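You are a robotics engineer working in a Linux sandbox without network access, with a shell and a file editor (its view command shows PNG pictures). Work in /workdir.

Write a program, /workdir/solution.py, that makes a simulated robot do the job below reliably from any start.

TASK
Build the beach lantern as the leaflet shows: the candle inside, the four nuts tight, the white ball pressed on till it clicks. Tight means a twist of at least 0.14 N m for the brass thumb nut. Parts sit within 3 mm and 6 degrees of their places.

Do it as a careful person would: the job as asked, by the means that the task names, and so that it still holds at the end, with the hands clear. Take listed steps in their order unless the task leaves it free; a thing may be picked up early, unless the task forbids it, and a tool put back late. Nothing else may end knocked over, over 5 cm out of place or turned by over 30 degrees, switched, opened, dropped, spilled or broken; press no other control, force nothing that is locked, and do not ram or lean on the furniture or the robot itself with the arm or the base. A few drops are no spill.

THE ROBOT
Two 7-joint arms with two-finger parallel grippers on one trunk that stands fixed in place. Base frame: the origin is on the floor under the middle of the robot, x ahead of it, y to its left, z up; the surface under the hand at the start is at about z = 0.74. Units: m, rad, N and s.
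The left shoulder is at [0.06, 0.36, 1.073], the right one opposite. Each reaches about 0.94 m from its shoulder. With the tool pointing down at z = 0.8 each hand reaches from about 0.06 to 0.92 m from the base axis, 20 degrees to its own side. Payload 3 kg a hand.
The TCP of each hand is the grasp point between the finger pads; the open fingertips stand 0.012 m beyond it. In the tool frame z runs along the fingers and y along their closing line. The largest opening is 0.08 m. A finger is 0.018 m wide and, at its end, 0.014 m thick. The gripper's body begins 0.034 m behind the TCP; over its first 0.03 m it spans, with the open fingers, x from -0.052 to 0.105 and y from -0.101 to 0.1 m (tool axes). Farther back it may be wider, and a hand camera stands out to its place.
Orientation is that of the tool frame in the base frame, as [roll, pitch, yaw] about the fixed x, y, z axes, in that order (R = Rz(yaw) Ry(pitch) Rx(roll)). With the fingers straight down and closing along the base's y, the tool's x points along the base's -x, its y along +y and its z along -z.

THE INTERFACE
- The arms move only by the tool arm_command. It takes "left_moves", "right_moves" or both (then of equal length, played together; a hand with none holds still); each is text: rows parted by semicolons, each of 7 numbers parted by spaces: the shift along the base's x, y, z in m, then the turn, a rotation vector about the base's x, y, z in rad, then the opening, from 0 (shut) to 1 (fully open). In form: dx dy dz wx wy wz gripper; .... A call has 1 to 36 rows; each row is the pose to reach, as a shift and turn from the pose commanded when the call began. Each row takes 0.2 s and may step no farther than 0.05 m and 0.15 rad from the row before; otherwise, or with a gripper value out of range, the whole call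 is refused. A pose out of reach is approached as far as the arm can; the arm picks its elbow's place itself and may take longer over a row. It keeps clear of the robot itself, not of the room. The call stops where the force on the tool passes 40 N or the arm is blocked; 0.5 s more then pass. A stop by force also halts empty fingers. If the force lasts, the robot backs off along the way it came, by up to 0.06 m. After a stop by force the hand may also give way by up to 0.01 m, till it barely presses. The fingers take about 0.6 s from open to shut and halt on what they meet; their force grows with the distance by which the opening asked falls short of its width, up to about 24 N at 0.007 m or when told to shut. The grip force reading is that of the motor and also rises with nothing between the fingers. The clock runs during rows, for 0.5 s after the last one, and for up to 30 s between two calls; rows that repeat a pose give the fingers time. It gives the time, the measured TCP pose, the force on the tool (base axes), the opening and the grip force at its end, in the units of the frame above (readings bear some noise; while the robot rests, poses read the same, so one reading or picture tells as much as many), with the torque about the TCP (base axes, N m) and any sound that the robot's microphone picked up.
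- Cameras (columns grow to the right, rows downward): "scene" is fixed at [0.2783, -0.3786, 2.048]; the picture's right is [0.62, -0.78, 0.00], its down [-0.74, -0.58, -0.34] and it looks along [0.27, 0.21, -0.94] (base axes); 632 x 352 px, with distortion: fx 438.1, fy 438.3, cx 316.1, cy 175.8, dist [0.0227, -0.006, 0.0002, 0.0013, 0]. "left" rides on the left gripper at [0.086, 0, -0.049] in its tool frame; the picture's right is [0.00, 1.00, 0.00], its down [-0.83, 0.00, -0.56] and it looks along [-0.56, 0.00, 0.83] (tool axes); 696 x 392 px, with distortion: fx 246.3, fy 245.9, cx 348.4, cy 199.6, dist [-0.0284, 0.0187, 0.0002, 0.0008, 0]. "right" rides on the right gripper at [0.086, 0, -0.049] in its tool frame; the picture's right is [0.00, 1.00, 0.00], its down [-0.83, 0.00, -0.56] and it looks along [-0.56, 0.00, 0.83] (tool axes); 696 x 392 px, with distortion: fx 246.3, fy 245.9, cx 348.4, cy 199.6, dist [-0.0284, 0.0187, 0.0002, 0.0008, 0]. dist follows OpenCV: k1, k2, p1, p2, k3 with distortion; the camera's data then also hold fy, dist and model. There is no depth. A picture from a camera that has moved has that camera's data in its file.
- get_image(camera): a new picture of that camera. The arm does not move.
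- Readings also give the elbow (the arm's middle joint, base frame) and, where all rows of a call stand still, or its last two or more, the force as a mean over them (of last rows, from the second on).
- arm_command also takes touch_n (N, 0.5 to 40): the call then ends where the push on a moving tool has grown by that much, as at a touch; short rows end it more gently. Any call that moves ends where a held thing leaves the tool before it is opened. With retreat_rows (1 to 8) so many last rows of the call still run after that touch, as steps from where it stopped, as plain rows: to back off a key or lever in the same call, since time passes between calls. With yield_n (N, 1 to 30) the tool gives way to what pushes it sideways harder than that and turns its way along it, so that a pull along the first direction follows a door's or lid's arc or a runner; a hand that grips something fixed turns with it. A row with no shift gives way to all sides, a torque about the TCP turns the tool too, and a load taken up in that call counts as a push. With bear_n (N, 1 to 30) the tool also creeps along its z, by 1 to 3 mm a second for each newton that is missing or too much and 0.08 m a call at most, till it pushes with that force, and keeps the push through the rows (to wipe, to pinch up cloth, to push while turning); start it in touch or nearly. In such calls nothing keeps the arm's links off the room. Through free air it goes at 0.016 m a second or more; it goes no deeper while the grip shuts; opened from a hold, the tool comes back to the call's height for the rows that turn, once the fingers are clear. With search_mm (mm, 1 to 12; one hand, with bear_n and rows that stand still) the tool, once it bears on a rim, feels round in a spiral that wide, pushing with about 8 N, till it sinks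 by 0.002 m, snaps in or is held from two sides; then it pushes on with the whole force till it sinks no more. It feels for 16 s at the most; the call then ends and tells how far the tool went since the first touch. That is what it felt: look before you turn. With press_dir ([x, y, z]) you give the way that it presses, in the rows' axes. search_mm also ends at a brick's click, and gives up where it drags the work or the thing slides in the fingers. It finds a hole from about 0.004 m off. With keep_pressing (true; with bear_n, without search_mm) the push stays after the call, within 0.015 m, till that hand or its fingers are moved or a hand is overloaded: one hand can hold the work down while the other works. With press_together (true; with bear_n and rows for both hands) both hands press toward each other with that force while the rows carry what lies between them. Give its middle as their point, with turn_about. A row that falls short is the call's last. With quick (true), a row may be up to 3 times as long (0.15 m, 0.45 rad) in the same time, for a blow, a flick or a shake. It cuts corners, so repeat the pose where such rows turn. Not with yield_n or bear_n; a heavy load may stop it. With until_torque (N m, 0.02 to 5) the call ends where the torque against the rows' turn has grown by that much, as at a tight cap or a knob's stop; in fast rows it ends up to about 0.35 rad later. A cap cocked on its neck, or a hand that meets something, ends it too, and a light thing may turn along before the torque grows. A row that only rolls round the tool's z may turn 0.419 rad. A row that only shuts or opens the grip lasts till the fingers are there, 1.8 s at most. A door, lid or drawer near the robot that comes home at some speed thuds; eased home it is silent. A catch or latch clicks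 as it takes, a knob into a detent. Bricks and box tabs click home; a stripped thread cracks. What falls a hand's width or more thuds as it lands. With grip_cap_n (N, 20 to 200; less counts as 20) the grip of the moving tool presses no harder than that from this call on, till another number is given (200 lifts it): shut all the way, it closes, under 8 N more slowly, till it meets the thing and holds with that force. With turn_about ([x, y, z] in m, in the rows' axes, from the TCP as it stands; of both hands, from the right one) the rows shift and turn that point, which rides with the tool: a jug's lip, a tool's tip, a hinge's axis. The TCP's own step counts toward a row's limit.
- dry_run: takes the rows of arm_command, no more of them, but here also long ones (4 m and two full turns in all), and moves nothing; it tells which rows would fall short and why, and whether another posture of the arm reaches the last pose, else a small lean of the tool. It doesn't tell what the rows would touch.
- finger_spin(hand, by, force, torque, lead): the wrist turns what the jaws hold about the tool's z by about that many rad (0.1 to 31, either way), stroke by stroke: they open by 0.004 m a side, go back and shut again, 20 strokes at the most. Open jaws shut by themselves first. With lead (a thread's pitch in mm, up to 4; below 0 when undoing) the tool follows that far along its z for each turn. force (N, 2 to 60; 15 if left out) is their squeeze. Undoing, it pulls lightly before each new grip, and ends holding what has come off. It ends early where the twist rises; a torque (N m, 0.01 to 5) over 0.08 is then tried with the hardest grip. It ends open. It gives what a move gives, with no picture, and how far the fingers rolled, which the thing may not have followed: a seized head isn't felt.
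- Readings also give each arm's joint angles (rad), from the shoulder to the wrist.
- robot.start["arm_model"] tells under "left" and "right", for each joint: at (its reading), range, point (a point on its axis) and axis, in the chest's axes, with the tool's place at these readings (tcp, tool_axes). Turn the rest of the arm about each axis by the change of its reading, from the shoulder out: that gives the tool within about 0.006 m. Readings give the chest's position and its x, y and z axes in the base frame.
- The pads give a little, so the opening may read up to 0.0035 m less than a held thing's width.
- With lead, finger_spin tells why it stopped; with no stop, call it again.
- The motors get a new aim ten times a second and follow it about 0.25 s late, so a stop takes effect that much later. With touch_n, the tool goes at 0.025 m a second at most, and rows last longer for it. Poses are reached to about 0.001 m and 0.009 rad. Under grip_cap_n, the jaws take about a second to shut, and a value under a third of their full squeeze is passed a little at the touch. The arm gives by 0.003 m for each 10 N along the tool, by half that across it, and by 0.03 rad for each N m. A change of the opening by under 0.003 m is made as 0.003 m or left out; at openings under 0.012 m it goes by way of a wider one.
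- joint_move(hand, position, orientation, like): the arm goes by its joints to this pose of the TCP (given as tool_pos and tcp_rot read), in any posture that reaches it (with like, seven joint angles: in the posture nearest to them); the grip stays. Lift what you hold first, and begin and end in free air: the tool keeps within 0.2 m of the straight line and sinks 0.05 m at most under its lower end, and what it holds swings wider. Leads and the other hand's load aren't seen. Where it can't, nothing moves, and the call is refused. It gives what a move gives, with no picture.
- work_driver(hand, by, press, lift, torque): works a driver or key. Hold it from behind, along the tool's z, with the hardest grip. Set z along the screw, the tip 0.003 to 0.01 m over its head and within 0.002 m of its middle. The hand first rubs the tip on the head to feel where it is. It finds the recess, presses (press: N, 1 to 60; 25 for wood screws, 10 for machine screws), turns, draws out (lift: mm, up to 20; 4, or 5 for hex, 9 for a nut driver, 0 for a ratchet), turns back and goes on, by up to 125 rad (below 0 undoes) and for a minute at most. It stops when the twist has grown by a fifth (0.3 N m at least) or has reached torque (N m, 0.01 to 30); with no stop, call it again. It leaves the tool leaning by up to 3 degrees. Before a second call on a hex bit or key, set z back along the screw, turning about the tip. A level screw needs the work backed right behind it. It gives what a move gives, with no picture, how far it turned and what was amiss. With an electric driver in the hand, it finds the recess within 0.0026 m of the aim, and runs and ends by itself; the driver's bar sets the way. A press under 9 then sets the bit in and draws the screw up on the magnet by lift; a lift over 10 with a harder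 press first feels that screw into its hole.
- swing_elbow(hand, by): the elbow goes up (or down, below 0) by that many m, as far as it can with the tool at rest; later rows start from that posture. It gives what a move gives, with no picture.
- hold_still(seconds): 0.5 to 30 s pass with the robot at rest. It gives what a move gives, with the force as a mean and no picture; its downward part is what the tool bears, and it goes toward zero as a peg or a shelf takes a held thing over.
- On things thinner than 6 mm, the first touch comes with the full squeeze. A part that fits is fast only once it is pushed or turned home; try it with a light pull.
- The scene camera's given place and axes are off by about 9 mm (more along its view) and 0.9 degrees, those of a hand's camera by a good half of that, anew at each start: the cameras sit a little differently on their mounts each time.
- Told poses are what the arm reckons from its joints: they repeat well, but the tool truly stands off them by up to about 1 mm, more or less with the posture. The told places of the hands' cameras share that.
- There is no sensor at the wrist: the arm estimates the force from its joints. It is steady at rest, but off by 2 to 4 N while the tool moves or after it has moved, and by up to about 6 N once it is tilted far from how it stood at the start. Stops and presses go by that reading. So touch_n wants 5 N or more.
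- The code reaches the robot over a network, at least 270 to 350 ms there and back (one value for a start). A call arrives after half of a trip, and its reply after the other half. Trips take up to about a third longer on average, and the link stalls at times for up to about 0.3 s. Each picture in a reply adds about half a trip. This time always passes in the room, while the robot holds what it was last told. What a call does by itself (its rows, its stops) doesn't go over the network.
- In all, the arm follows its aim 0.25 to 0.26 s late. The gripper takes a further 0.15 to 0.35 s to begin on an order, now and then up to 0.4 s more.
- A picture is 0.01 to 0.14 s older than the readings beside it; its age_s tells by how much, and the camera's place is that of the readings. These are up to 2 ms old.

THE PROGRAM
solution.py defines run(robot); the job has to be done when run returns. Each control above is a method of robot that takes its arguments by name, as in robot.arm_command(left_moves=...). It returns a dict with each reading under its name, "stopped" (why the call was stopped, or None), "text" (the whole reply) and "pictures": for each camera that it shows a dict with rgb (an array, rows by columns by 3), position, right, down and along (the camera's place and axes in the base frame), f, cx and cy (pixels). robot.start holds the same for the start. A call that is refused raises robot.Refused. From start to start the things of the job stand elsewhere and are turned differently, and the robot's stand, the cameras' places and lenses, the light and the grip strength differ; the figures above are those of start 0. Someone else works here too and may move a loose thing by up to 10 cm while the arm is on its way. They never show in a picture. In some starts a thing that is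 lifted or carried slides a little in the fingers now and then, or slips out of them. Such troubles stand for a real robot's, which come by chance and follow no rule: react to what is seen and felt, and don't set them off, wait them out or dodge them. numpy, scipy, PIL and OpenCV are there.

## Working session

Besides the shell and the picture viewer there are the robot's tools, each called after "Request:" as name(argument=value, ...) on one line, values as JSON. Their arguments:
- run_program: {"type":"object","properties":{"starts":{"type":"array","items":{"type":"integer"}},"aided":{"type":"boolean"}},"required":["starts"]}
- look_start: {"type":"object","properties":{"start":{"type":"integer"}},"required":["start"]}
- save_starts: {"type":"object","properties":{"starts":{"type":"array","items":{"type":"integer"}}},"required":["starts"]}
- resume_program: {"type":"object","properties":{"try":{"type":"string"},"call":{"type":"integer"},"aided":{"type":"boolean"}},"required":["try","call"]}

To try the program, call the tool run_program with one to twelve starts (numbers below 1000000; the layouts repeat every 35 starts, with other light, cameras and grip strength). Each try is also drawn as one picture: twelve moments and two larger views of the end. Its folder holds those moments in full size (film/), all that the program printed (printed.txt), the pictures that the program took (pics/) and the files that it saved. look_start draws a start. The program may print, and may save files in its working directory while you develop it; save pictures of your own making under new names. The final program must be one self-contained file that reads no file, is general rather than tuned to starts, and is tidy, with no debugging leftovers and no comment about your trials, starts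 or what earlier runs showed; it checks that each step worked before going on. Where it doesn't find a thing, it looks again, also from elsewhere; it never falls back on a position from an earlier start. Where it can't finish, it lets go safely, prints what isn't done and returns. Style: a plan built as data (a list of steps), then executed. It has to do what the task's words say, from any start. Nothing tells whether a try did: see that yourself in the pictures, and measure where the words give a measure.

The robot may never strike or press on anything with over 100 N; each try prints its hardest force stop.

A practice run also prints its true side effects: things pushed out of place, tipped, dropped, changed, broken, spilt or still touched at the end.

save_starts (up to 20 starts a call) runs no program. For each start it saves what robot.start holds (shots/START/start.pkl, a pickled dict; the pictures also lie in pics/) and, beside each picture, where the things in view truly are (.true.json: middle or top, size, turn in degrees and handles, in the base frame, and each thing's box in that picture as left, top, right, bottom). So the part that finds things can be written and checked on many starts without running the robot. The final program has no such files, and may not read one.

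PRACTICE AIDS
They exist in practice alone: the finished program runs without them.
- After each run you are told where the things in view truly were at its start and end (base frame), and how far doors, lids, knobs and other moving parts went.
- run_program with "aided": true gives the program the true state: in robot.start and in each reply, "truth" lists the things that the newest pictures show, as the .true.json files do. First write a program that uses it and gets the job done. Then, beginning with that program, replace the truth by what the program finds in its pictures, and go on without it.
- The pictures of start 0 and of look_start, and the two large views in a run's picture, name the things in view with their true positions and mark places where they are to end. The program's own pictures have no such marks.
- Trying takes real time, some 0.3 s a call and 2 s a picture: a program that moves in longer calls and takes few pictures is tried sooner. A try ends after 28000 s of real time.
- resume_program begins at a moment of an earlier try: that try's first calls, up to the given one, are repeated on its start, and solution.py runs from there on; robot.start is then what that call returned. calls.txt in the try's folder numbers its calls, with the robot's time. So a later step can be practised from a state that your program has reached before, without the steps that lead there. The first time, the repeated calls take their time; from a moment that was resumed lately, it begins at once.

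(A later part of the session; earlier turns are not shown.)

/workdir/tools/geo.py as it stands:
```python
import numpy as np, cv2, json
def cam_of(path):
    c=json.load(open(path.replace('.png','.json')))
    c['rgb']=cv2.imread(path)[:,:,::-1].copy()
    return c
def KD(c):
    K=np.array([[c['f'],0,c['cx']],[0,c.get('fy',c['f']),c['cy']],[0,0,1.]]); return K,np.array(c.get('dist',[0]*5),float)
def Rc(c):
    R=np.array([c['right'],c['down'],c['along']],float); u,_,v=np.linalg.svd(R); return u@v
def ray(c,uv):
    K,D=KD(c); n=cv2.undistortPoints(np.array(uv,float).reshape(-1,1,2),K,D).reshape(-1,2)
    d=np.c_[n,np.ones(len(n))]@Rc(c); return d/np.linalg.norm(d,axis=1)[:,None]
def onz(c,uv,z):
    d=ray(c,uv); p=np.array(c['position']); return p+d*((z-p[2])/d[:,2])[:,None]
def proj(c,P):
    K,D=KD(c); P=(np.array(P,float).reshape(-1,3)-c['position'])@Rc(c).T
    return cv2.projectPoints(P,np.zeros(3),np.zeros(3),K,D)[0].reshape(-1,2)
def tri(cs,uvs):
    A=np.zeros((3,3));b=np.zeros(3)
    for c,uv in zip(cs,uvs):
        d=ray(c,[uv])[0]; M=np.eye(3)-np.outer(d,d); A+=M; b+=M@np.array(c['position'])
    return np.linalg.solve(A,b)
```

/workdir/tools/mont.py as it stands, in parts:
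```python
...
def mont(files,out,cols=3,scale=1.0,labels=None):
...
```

View /workdir/view/a.png

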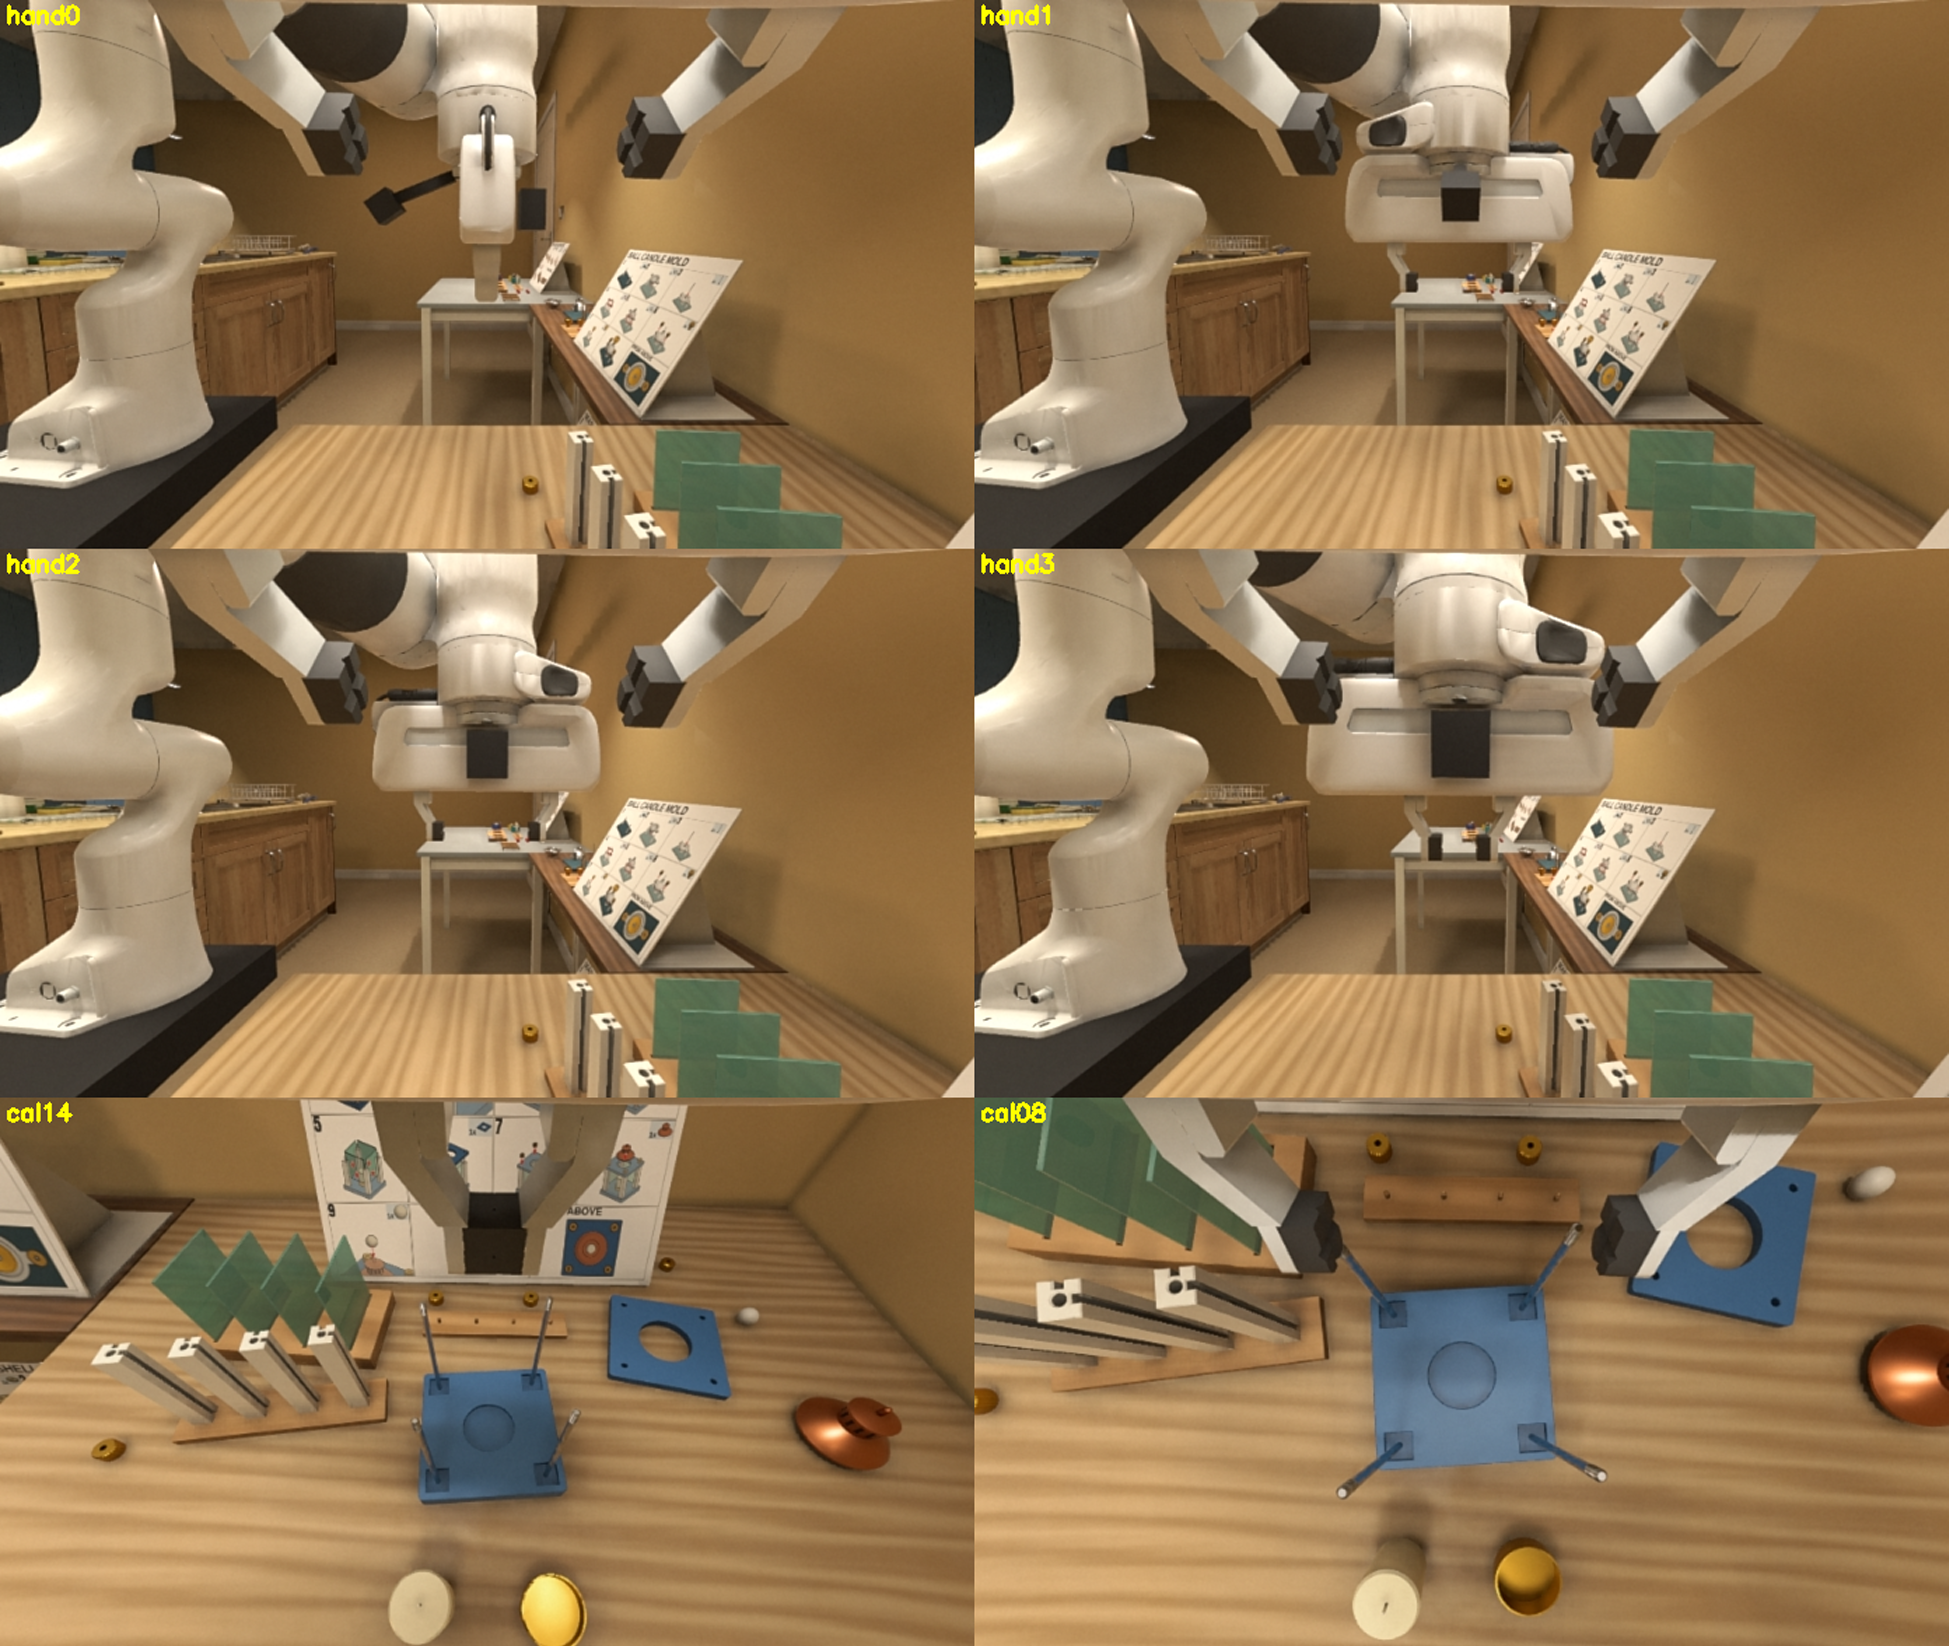

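```bash
cd /workdir; cat > tools/crop.py <<'E'
import cv2,pickle,numpy as np
def load(f):
    if f.endswith('.pkl'): return pickle.load(open(f,'rb'))[0]['rgb'][:,:,::-1].copy()
    return cv2.imread(f)
def crop(f,cx,cy,w,h,s,rot=True,gain=1.0):
    im=load(f) if isinstance(f,str) else f
    if rot: im=cv2.rotate(im,cv2.ROTATE_180)
    c=cv2.getRectSubPix(im,(w,h),(cx,cy))
    c=np.clip(c*gain,0,255).astype(np.uint8)
    return cv2.resize(c,None,fx=s,fy=s,interpolation=cv2.INTER_CUBIC)
E
python3 - <<'E'
import sys; sys.path.insert(0,'/workdir/tools')
from crop import *; from mont import mont
d='/workdir/runs/004_start0/pics/'; e='/workdir/runs/005_start0/'
ims=[crop(d+'024_right.png',425,260,100,100,6,gain=1.3),crop(d+'024_right.png',150,160,100,100,6),crop(d+'021_right.png',430,360,100,100,6,gain=1.3),
crop(d+'033_right.png',352,108,100,100,6,gain=1.3),crop(d+'038_right.png',350,205,100,100,6,gain=1.3),crop(e+'hand0.pkl',240,95,100,100,6,gain=1.5),
crop(d+'021_right.png',120,245,100,100,6),crop(d+'028_right.png',150,90,100,100,6,gain=1.5),crop(d+'031_right.png',300,80,100,100,6,gain=1.5)]
mont(ims,'/workdir/view/a.png',3)
E
```

```text
(no output)
```

View /workdir/view/a.png

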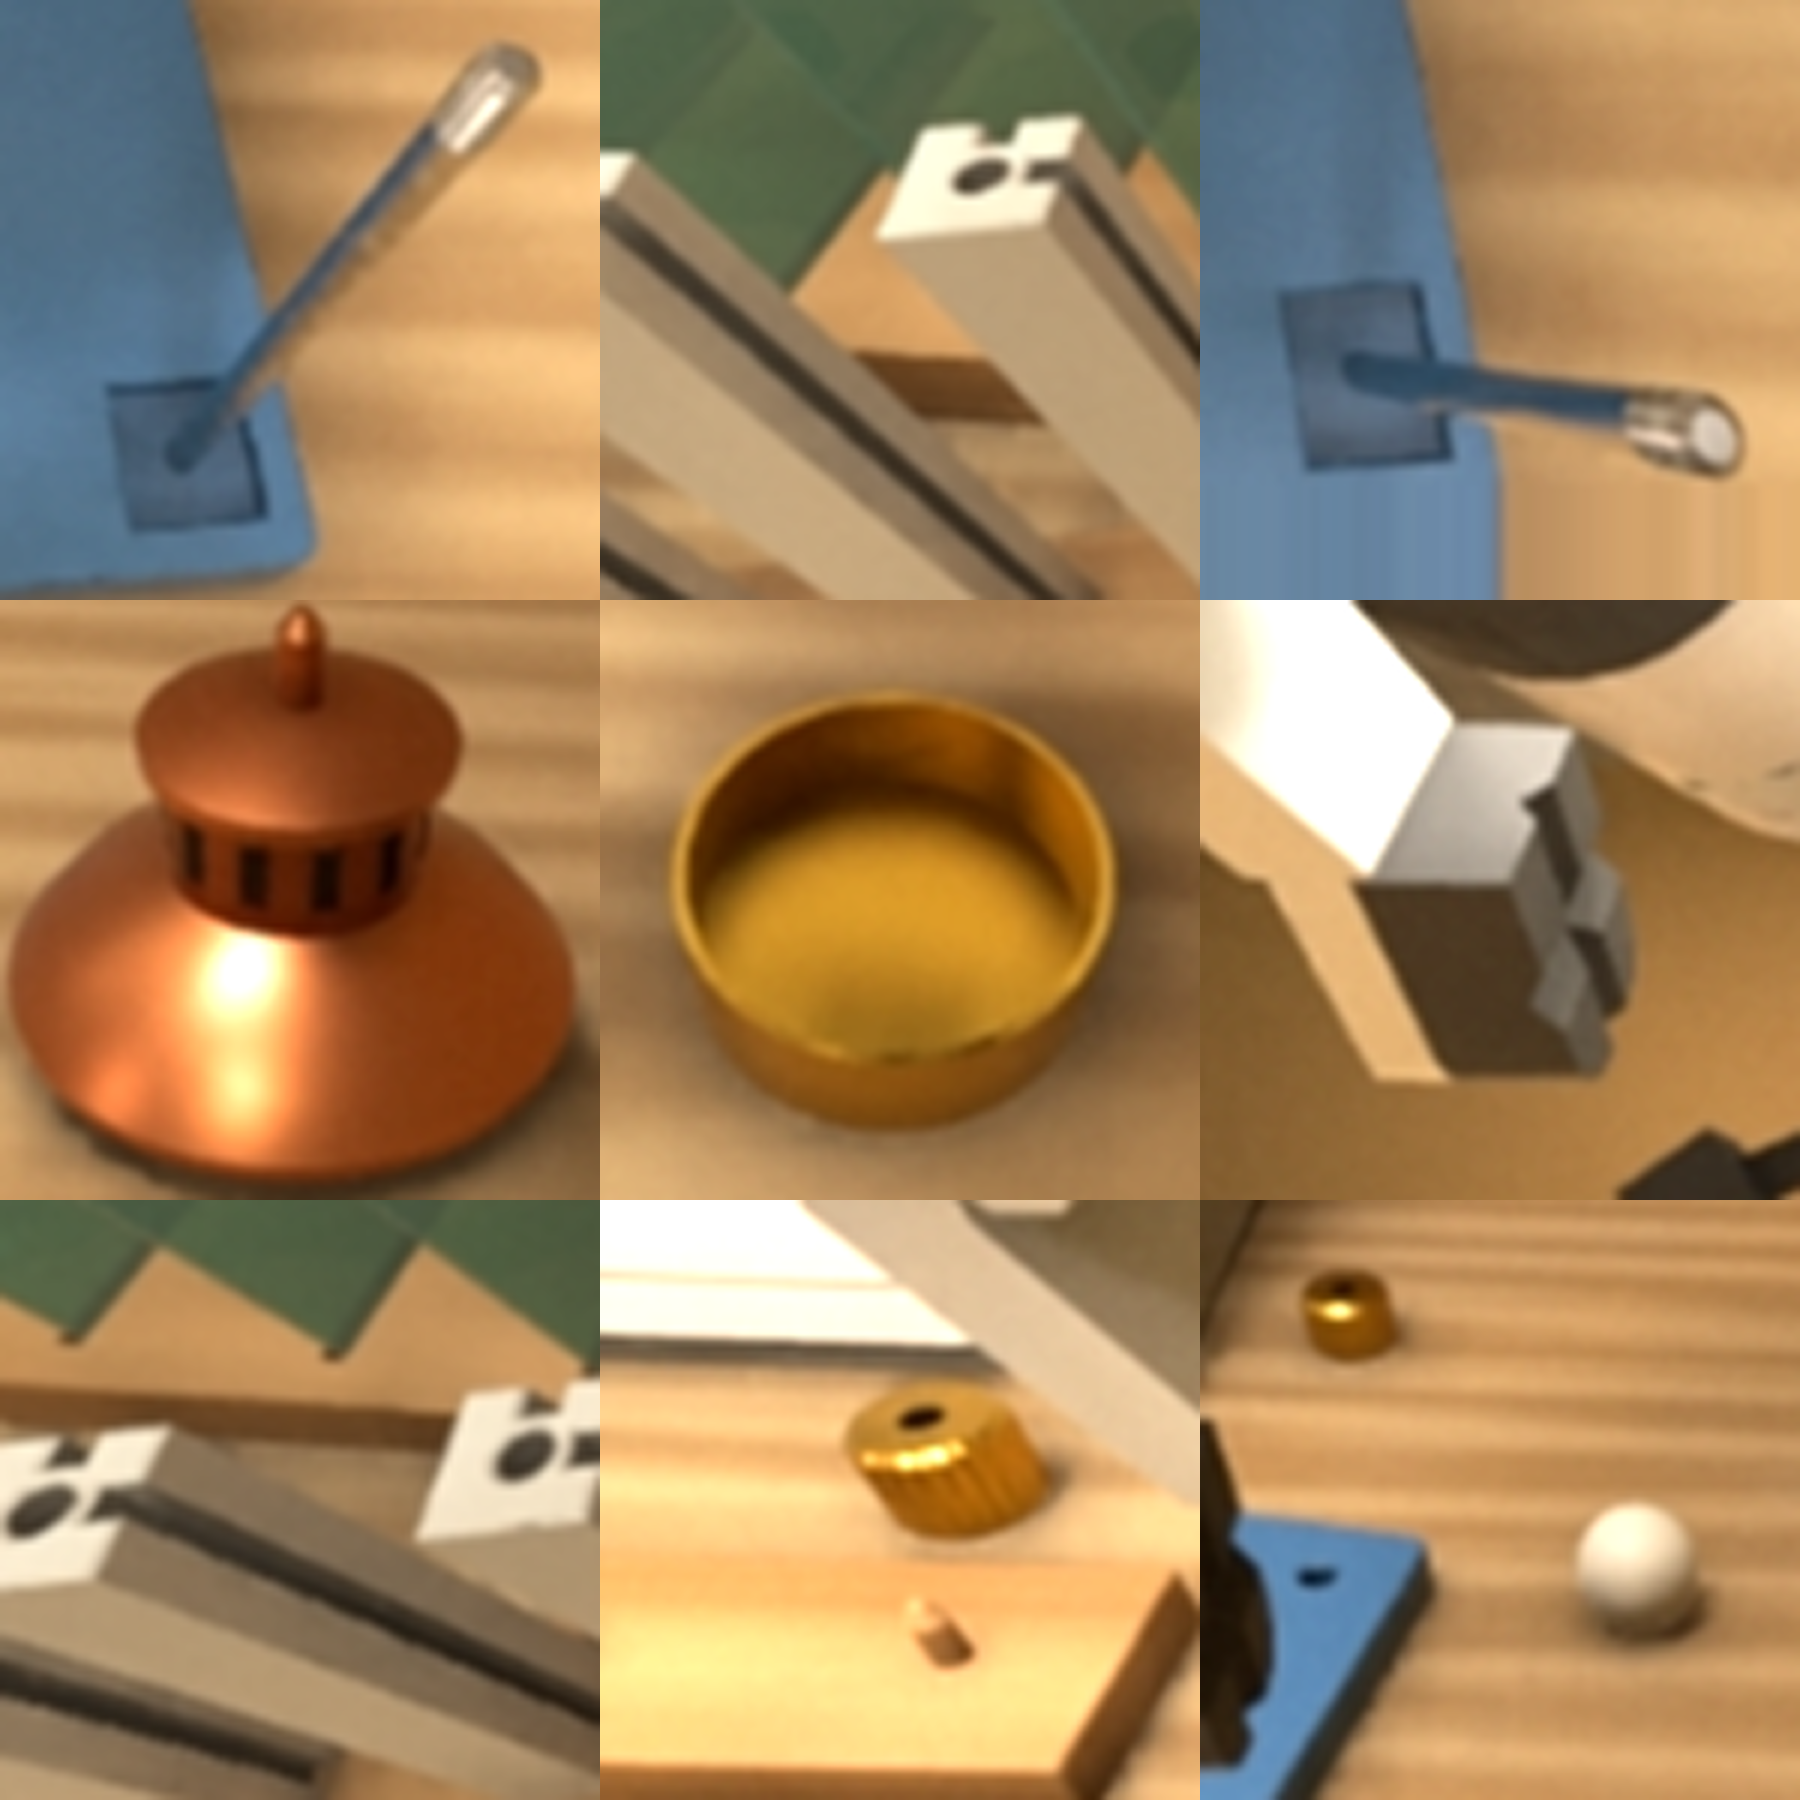

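```bash
cd /workdir; python3 - <<'E'
import pickle,numpy as np,re,json
from scipy.spatial.transform import Rotation as Rot
np.set_printoptions(precision=4,suppress=True,linewidth=200)
for s in range(0,35,3):
    st=pickle.load(open(f'shots/{s}/start.pkl','rb'))
    out=[]
    for h in ['left','right']:
        c=st['pictures'][h]; R=Rot.from_euler('xyz',st[h+'_tcp_rot']).as_matrix()
        out+= [R.T@(c['position']-np.array(st[h+'_tool_pos'])), R.T@c['along'], c['f'],c['cx'],c['cy']]
    foot=json.load(open(f'shots/{s}/pics/000_right.true.json'))['things'][0]['foot_top_z']
    print(s,*out,st['chest position'],foot,st['arm_model']['left']['point'][0])
L=[l for l in open('runs/005_start0/printed.txt') if ' p [' in l][1:]
for k,l in enumerate(L[:16]):
    p=eval(re.search(r'p (\[.*?\])',l).group(1)); r=eval(re.search(r' r (\[.*?\])',l).group(1))
    c=pickle.load(open('runs/005_start0/cal%02d.pkl'%k,'rb'))[0]; R=Rot.from_euler('xyz',r).as_matrix()
    print(k,R.T@(c['position']-np.array(p)),R.T@c['along'],R.T@c['right'])
E
```

```text
0 [ 0.0857 -0.0003 -0.0487] [-0.5636 -0.      0.8261] 246.3 348.4 199.6 [ 0.0869 -0.     -0.0479] [-0.5626  0.0002  0.8268] 246.3 348.4 199.6 [0.0001, 0.0001, 1.073] [0.74, 0.877] [0.06, 0.36, 0.0]
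3 [ 0.0856  0.0003 -0.0486] [-0.5626  0.001   0.8267] 246.3 348.4 199.6 [ 0.0867  0.0001 -0.0482] [-0.5626  0.0019  0.8267] 246.3 348.4 199.6 [-0.0002, -0.0001, 1.0729] [0.74, 0.877] [0.06, 0.36, 0.0]
6 [ 0.0853 -0.0001 -0.0472] [-0.5623 -0.0001  0.827 ] 246.3 348.4 199.6 [ 0.0853  0.0001 -0.0483] [-0.562  -0.0003  0.8271] 246.3 348.4 199.6 [0.0002, -0.0, 1.0728] [0.74, 0.877] [0.06, 0.36, 0.0]
9 [ 0.0856  0.     -0.0485] [-0.5633 -0.0002  0.8262] 246.3 348.4 199.6 [ 0.0869  0.0007 -0.0476] [-0.5634 -0.0017  0.8262] 246.3 348.4 199.6 [0.0001, -0.0001, 1.0731] [0.74, 0.877] [0.06, 0.36, 0.0]
12 [ 0.0869 -0.0003 -0.0463] [-0.562  -0.0011  0.8272] 246.3 348.4 199.6 [ 0.0852  0.0008 -0.0477] [-0.5617 -0.0008  0.8273] 246.3 348.4 199.6 [-0.0, -0.0001, 1.0731] [0.74, 0.877] [0.06, 0.36, 0.0]
15 [ 0.086   0.0006 -0.0489] [-0.563   0.002   0.8265] 246.3 348.4 199.6 [ 0.0867 -0.0005 -0.0477] [-0.5627  0.0017  0.8267] 246.3 348.4 199.6 [-0.0001, 0.0, 1.0729] [0.74, 0.877] [0.06, 0.36, 0.0]
18 [ 0.0868  0.0004 -0.0487] [-0.5641 -0.0019  0.8256] 246.3 348.4 199.6 [ 0.086  -0.0008 -0.0477] [-0.5643 -0.0024  0.8256] 246.3 348.4 199.6 [-0.0, 0.0001, 1.073] [0.74, 0.877] [0.06, 0.36, 0.0]
21 [ 0.0861 -0.0002 -0.0485] [-0.5621  0.0025  0.8271] 246.3 348.4 199.6 [ 0.0849  0.0004 -0.0479] [-0.5626  0.0005  0.8268] 246.3 348.4 199.6 [-0.0, -0.0001, 1.073] [0.74, 0.877] [0.06, 0.36, 0.0]
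24 [ 0.0855  0.0001 -0.0485] [-0.5636  0.0011  0.8261] 246.3 348.4 199.6 [ 0.0869 -0.0003 -0.0482] [-0.5628 -0.0003  0.8266] 246.3 348.4 199.6 [0.0001, -0.0001, 1.0732] [0.74, 0.877] [0.06, 0.36, 0.0]
27 [ 0.0853 -0.0001 -0.0473] [-0.5636  0.0009  0.826 ] 246.3 348.4 199.6 [ 0.0853  0.     -0.0482] [-0.5635 -0.      0.8261] 246.3 348.4 199.6 [0.0001, -0.0002, 1.0732] [0.74, 0.877] [0.06, 0.36, 0.0]
30 [ 0.0851  0.0002 -0.049 ] [-0.563  -0.0003  0.8265] 246.3 348.4 199.6 [ 0.0867  0.0001 -0.048 ] [-0.5631 -0.0011  0.8264] 246.3 348.4 199.6 [0.0, 0.0, 1.0731] [0.74, 0.877] [0.06, 0.36, 0.0]
33 [ 0.0865  0.0004 -0.0487] [-0.5626 -0.0007  0.8267] 246.3 348.4 199.6 [ 0.0854 -0.0007 -0.0478] [-0.5625 -0.0018  0.8268] 246.3 348.4 199.6 [0.0, -0.0002, 1.0731] [0.74, 0.877] [0.06, 0.36, 0.0]
0 [ 0.087   0.0002 -0.0478] [-0.5649 -0.0012  0.8252] [-0.0016  1.      0.0005]
1 [ 0.0863 -0.001  -0.0479] [-0.5637  0.0028  0.826 ] [ 0.0019  1.     -0.002 ]
2 [ 0.0857 -0.0012 -0.0483] [-0.5626  0.0018  0.8266] [ 0.0003  1.     -0.0019]
3 [ 0.0861 -0.0006 -0.048 ] [-0.5619 -0.001   0.8273] [-0.0038  1.     -0.0015]
4 [ 0.0869  0.0004 -0.0479] [-0.5624 -0.0019  0.8268] [-0.0034  1.      0.    ]
5 [ 0.0862  0.0008 -0.0477] [-0.5635 -0.0015  0.8261] [-0.0027  1.     -0.0001]
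6 [ 0.0855  0.0006 -0.0479] [-0.5613 -0.002   0.8276] [-0.0014  0.9999  0.0014]
7 [ 0.0852  0.     -0.0484] [-0.5616 -0.0017  0.8274] [-0.0038  1.     -0.0005]
8 [ 0.0859 -0.0006 -0.0473] [-0.563   0.0013  0.8265] [-0.0011  1.     -0.0023]
9 [ 0.0874  0.0005 -0.0487] [-0.5622 -0.      0.8269] [0.0021 1.     0.0014]
10 [ 0.087  -0.0003 -0.0478] [-0.5638 -0.0002  0.826 ] [0.0009 1.     0.0009]
11 [ 0.0873  0.0015 -0.0485] [-0.5617  0.0026  0.8273] [ 0.0017  1.     -0.0021]
12 [ 0.0872  0.0001 -0.0483] [-0.5635 -0.0026  0.8262] [-0.0003  1.      0.0029]
13 [ 0.0868 -0.0001 -0.0478] [-0.5623 -0.0007  0.8269] [-0.0003  1.      0.0006]
14 [ 0.0868 -0.0001 -0.0477] [-0.5623 -0.0008  0.8269] [-0.0003  1.      0.0007]
15 [ 0.0868 -0.0001 -0.0477] [-0.5623 -0.0008  0.8269] [-0.0003  1.      0.0007]
```

```bash
cd /workdir; cat > tools/ba.py <<'E'
import sys,pickle,re,numpy as np,cv2
sys.path.insert(0,'/workdir/tools')
from geo import *
from scipy.spatial.transform import Rotation as Rot
from scipy.optimize import least_squares
from scipy.ndimage import map_coordinates
np.set_printoptions(precision=4,suppress=True,linewidth=200)
def pose(p,R=np.eye(3)):
    T=np.eye(4);T[:3,:3]=R;T[:3,3]=p;return T
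def tw(x): return pose(x[:3],Rot.from_rotvec(x[3:]).as_matrix())
def ap(T,P): return P@T[:3,:3].T+T[:3,3]
inv=np.linalg.inv
L=[l for l in open('runs/005_start0/printed.txt') if ' p [' in l][1:]
cams=[];told=[];tool=[]
a=np.arcsin(0.5628)
M=pose([0.086,0,-0.048],np.array([[0,1,0],[-np.cos(a),0,-np.sin(a)],[-np.sin(a),0,np.cos(a)]]).T)
for k,l in enumerate(L[:13]):
    p=eval(re.search(r'p (\[.*?\])',l).group(1)); r=eval(re.search(r' r (\[.*?\])',l).group(1))
    c=pickle.load(open('runs/005_start0/cal%02d.pkl'%k,'rb'))[0]; cams.append(c)
    told.append(pose(c['position'],Rc(c).T)); tool.append(pose(p,Rot.from_euler('xyz',r).as_matrix())@M)
K,D=KD(cams[0])
def pr(P):
    x=P[:,:2]/P[:,2:]; r2=(x**2).sum(1)[:,None]; xy=x[:,:1]*x[:,1:]
    d=x*(1+D[0]*r2+D[1]*r2*r2)+np.c_[2*D[2]*xy+D[3]*(r2+2*x[:,:1]**2),D[2]*(r2+2*x[:,1:]**2)+2*D[3]*xy]
    return d*[K[0,0],K[1,1]]+K[:2,2]
def square(h,z,n=24,m=0.85):
    t=np.linspace(-m,m,n)*h; P=[];N=[]
    for d in [(1,0),(0,1),(-1,0),(0,-1)]:
        P.append(np.c_[d[0]*h-d[1]*t,d[1]*h+d[0]*t,z+0*t]); N.append(np.tile([*d,0],(n,1)))
    return np.vstack(P),np.vstack(N).astype(float)
def ring(r,z,n=40,c=(0,0)):
    t=np.arange(n)*2*np.pi/n; N=np.c_[np.cos(t),np.sin(t),0*t]; return N*r+[*c,z],N
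def model(g,which,eye):
    # silhouettes only
    h,t,R=(g[0],g[1],g[2]) if which==0 else (g[3],g[4],g[5])
    P,N=square(h,t); far=((eye-P)*N).sum(1)<0
    P[~far,2]=0
    Q,Nq=ring(R,t)
    return np.vstack([P,Q]),np.vstack([N,Nq]),np.r_[np.where(far,0,1),np.where(((eye-Q)*Nq).sum(1)>0,2,3)]
def measure(img,uv,n,L,kind,which):
    s=np.arange(-L-1.5,L+1.51,0.25); t=n[:,::-1]*[1,-1]
    prof=0
    for o in(-1,0,1):
        q=uv[:,None]+n[:,None]*s[None,:,None]+o*t[:,None]
        prof=prof+cv2.remap(img,q[...,0].astype('f4'),q[...,1].astype('f4'),cv2.INTER_CUBIC)/3
    d=prof[:,4:]-prof[:,:-4]; s=s[2:-2]
    sc=(d[...,0]-d[...,2])
    sg=np.where((kind>=2)&(which==1),-1,1)[:,None]; sc=sc*sg
    if which==0: sc[kind>=2]=0
    k=sc[:,1:-1].argmax(1)+1; i=np.arange(len(k))
    w=np.clip(sc-0.5*sc[i,k][:,None],0,None)*(abs(s[None]-s[k][:,None])<2)
    off=(w*s).sum(1)/(w.sum(1)+1e-9)
    ok=(sc[i,k]>12)&(uv[:,0]>5)&(uv[:,0]<690)&(uv[:,1]>5)&(uv[:,1]<386)
    return off,ok
def solve(src,sig_p,sig_r,use_kinds):
    n=len(cams)
    x=np.r_[np.zeros(6),[0.628,-0.096,0.74,0,0,np.radians(-86)],[0.744,-0.299,0.74,0,0,np.radians(-102)],[0.063,0.016,0.024,0.063,0.010,0.029],np.zeros(6*n)]
    def cam(x,k): return src[k]@tw(x[24+6*k:30+6*k])@tw(x[:6])
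    def obj(x,j): return tw(x[6+6*j:12+6*j])
    for Ls in [8,5,3,2,2]:
        obs=[]
        for k,c in enumerate(cams):
            img=c['rgb'].astype('f4')
            for j in (0,1):
                T=inv(cam(x,k))@obj(x,j); eye=inv(T)[:3,3]
                P,N,kind=model(x[18:24],j,eye)
                if ap(T,P)[:,2].min()<0.05: continue
                uv=pr(ap(T,P)); tg=pr(ap(T,P+1e-4*np.cross([0,0,1],N)))-uv; nn=tg[:,::-1]*[1,-1]; nn/=np.linalg.norm(nn,axis=1)[:,None]
                nn*=np.sign(((pr(ap(T,P+1e-4*N))-uv)*nn).sum(1))[:,None]
                off,ok=measure(img,uv,nn,Ls,kind,j); ok&=np.isin(kind,use_kinds)
                obs.append((k,j,eye,ok,uv+nn*off[:,None],nn,kind))
        def res(x,parts=False):
            r=[]
            for k,j,eye,ok,m,nn,kind in obs:
                P,_,_=model(x[18:24],j,eye); r.append((((pr(ap(inv(cam(x,k))@obj(x,j),P))-m)*nn).sum(1))[ok])
            if parts: return r
            e=x[24:].reshape(-1,6)
            return np.r_[np.concatenate(r)/0.3,(e[:,:3]/sig_p).ravel(),(e[:,3:]/sig_r).ravel(),(x[[9,10,15,16]])/0.003,(x[18:24]-[0.063,0.016,0.024,0.063,0.010,0.029])/0.003]
        x=least_squares(res,x,loss='cauchy',x_scale=1e-3,max_nfev=8).x
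    r=res(x,True); print('mad px',np.median(abs(np.concatenate(r)))*1.48,len(np.concatenate(r)))
    print('E',x[:6]*1e3,'\nbase',x[6:12],'\nframe',x[12:18],'\ngeom',x[18:24]*1e3)
    print((x[24:].reshape(-1,6)*1e3).round(2))
    return x
if __name__=='__main__':
    for name,src in [('camera',told),('tool',tool)]:
        print(name); x=solve(src,0.00002,0.00002,[0,1,2])
    print('camera loose'); solve(told,0.0003,0.0005,[0,1,2])
E
time python3 tools/ba.py | grep -v '^ *\[ *-\?0\. \+-\?0\. '
```

```text
camera
mad px 0.19901206002827743 2368
E [ 2.1267  2.4891 -5.8555 -4.9991 -5.632  -5.6408] 
base [ 0.6264 -0.096   0.7439  0.0007  0.0005 -1.5009] 
frame [ 0.7408 -0.299   0.7372  0.001  -0.0002 -1.7806] 
geom [62.3142 13.1679 24.     62.0614  9.2242 30.0499]
[[ 0.28 -0.09  0.   -0.   -0.   -0.  ]
 [ 0.18  0.02  0.49 -0.01 -0.    0.  ]
 [ 0.01  0.48  0.91  0.    0.    0.  ]
 [ 0.34  0.01  0.    0.   -0.    0.  ]
 [-0.01  0.13  0.16 -0.    0.   -0.  ]
 [ 0.58 -0.16  0.    0.   -0.    0.  ]
 [ 1.23  0.13 -0.48  0.   -0.   -0.  ]
 [ 0.04  0.89 -1.22 -0.   -0.    0.  ]
 [ 0.63  0.99  0.98 -0.   -0.   -0.  ]
 [ 0.55 -0.24 -0.    0.   -0.   -0.  ]
 [-0.58  0.05 -0.28  0.   -0.    0.  ]
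 [ 1.53  0.41 -0.29  0.    0.   -0.  ]
 [ 0.93  0.45  0.01  0.    0.    0.  ]]
tool
mad px 0.22304160170514906 2368
E [ 2.6189  5.3581 -6.1043 -4.7083 -5.148  -5.6125] 
base [ 0.6281 -0.0961  0.7468  0.0005  0.0007 -1.5   ] 
frame [ 0.7416 -0.2973  0.7408  0.0008  0.0004 -1.7802] 
geom [61.841  13.7324 24.     61.6114  8.9835 29.7233]
[[-0.05 -0.26 -1.24  0.   -0.   -0.  ]
 [ 0.6  -0.39 -0.21  0.    0.   -0.  ]
 [ 0.32 -1.   -0.25  0.    0.   -0.  ]
 [ 0.19 -0.86 -0.    0.22 -0.    0.  ]
 [-0.76 -1.01 -0.34  0.   -0.    0.  ]
 [-0.88 -0.97 -0.43  0.   -0.    0.  ]
 [-0.33 -2.65 -1.05 -0.   -0.   -0.  ]
 [ 0.01 -1.77 -0.66 -0.    0.    0.  ]
 [-0.4  -0.28  0.71 -0.   -0.    0.  ]
 [ 0.18 -0.2   0.   -0.    0.   -0.  ]
 [-0.05 -0.39  0.06  0.   -1.44 -0.  ]
 [ 1.67  0.63 -0.01  4.12  0.62 -0.  ]
 [-1.18  0.15 -0.   -0.    0.54 -0.  ]]
camera loose
mad px 0.13782775315247744 2369
E [ 3.2837  1.7328 -5.3113 -6.5216 -6.7224 -6.2892] 
base [ 0.6269 -0.0956  0.7481  0.0014  0.0001 -1.5   ] 
frame [ 0.7414 -0.2989  0.7363  0.0007 -0.0032 -1.7803] 
geom [62.7315  7.1596 24.     62.0527  9.3778 30.0948]
[[-0.13  0.05  0.11  0.29  0.27 -1.69]
 [-0.28 -0.1  -0.01  0.16  0.15  0.01]
 [-0.4  -0.23  0.24 -0.23 -0.11  0.84]
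 [-0.14 -0.25 -0.05 -0.05  0.03 -0.03]
 [-0.38  0.3   0.27  0.22  0.23 -1.21]
 [-0.42  0.07  0.02  0.05  0.16 -0.09]
 [ 0.25  0.39 -0.67 -0.01  0.23  0.15]
 [-0.09 -0.22 -0.33 -0.21 -0.78 -1.94]
 [ 0.17  1.53  1.07 -0.41  0.11  0.11]
 [-0.02 -0.88 -0.53 -0.02  1.08 -1.91]
 [-1.88  0.13 -0.12  0.4   1.07 -0.69]
 [ 0.82  0.55 -0.66 -0.3   2.06 -0.07]
 [ 0.39  0.86  1.13  0.53 -0.41  0.74]]
real	0m31.303s
user	0m35.243s
sys	0m0.230s
```

```bash
cd /workdir; python3 - <<'E'
import sys; sys.path.insert(0,'/workdir/tools')
from crop import *; from mont import mont
d='/workdir/runs/004_start0/pics/'; e='/workdir/runs/005_start0/'
ims=[crop(d+'024_right.png',350,255,180,150,5,gain=1.3),crop(d+'038_right.png',300,80,180,150,5,gain=1.3),crop(e+'cal08.pkl',348,198,180,150,5,gain=1.3),crop(d+'028_right.png',290,160,180,150,5,gain=1.5)]
mont(ims,'/workdir/view/a.png',2)
E
```

```text
(no output)
```

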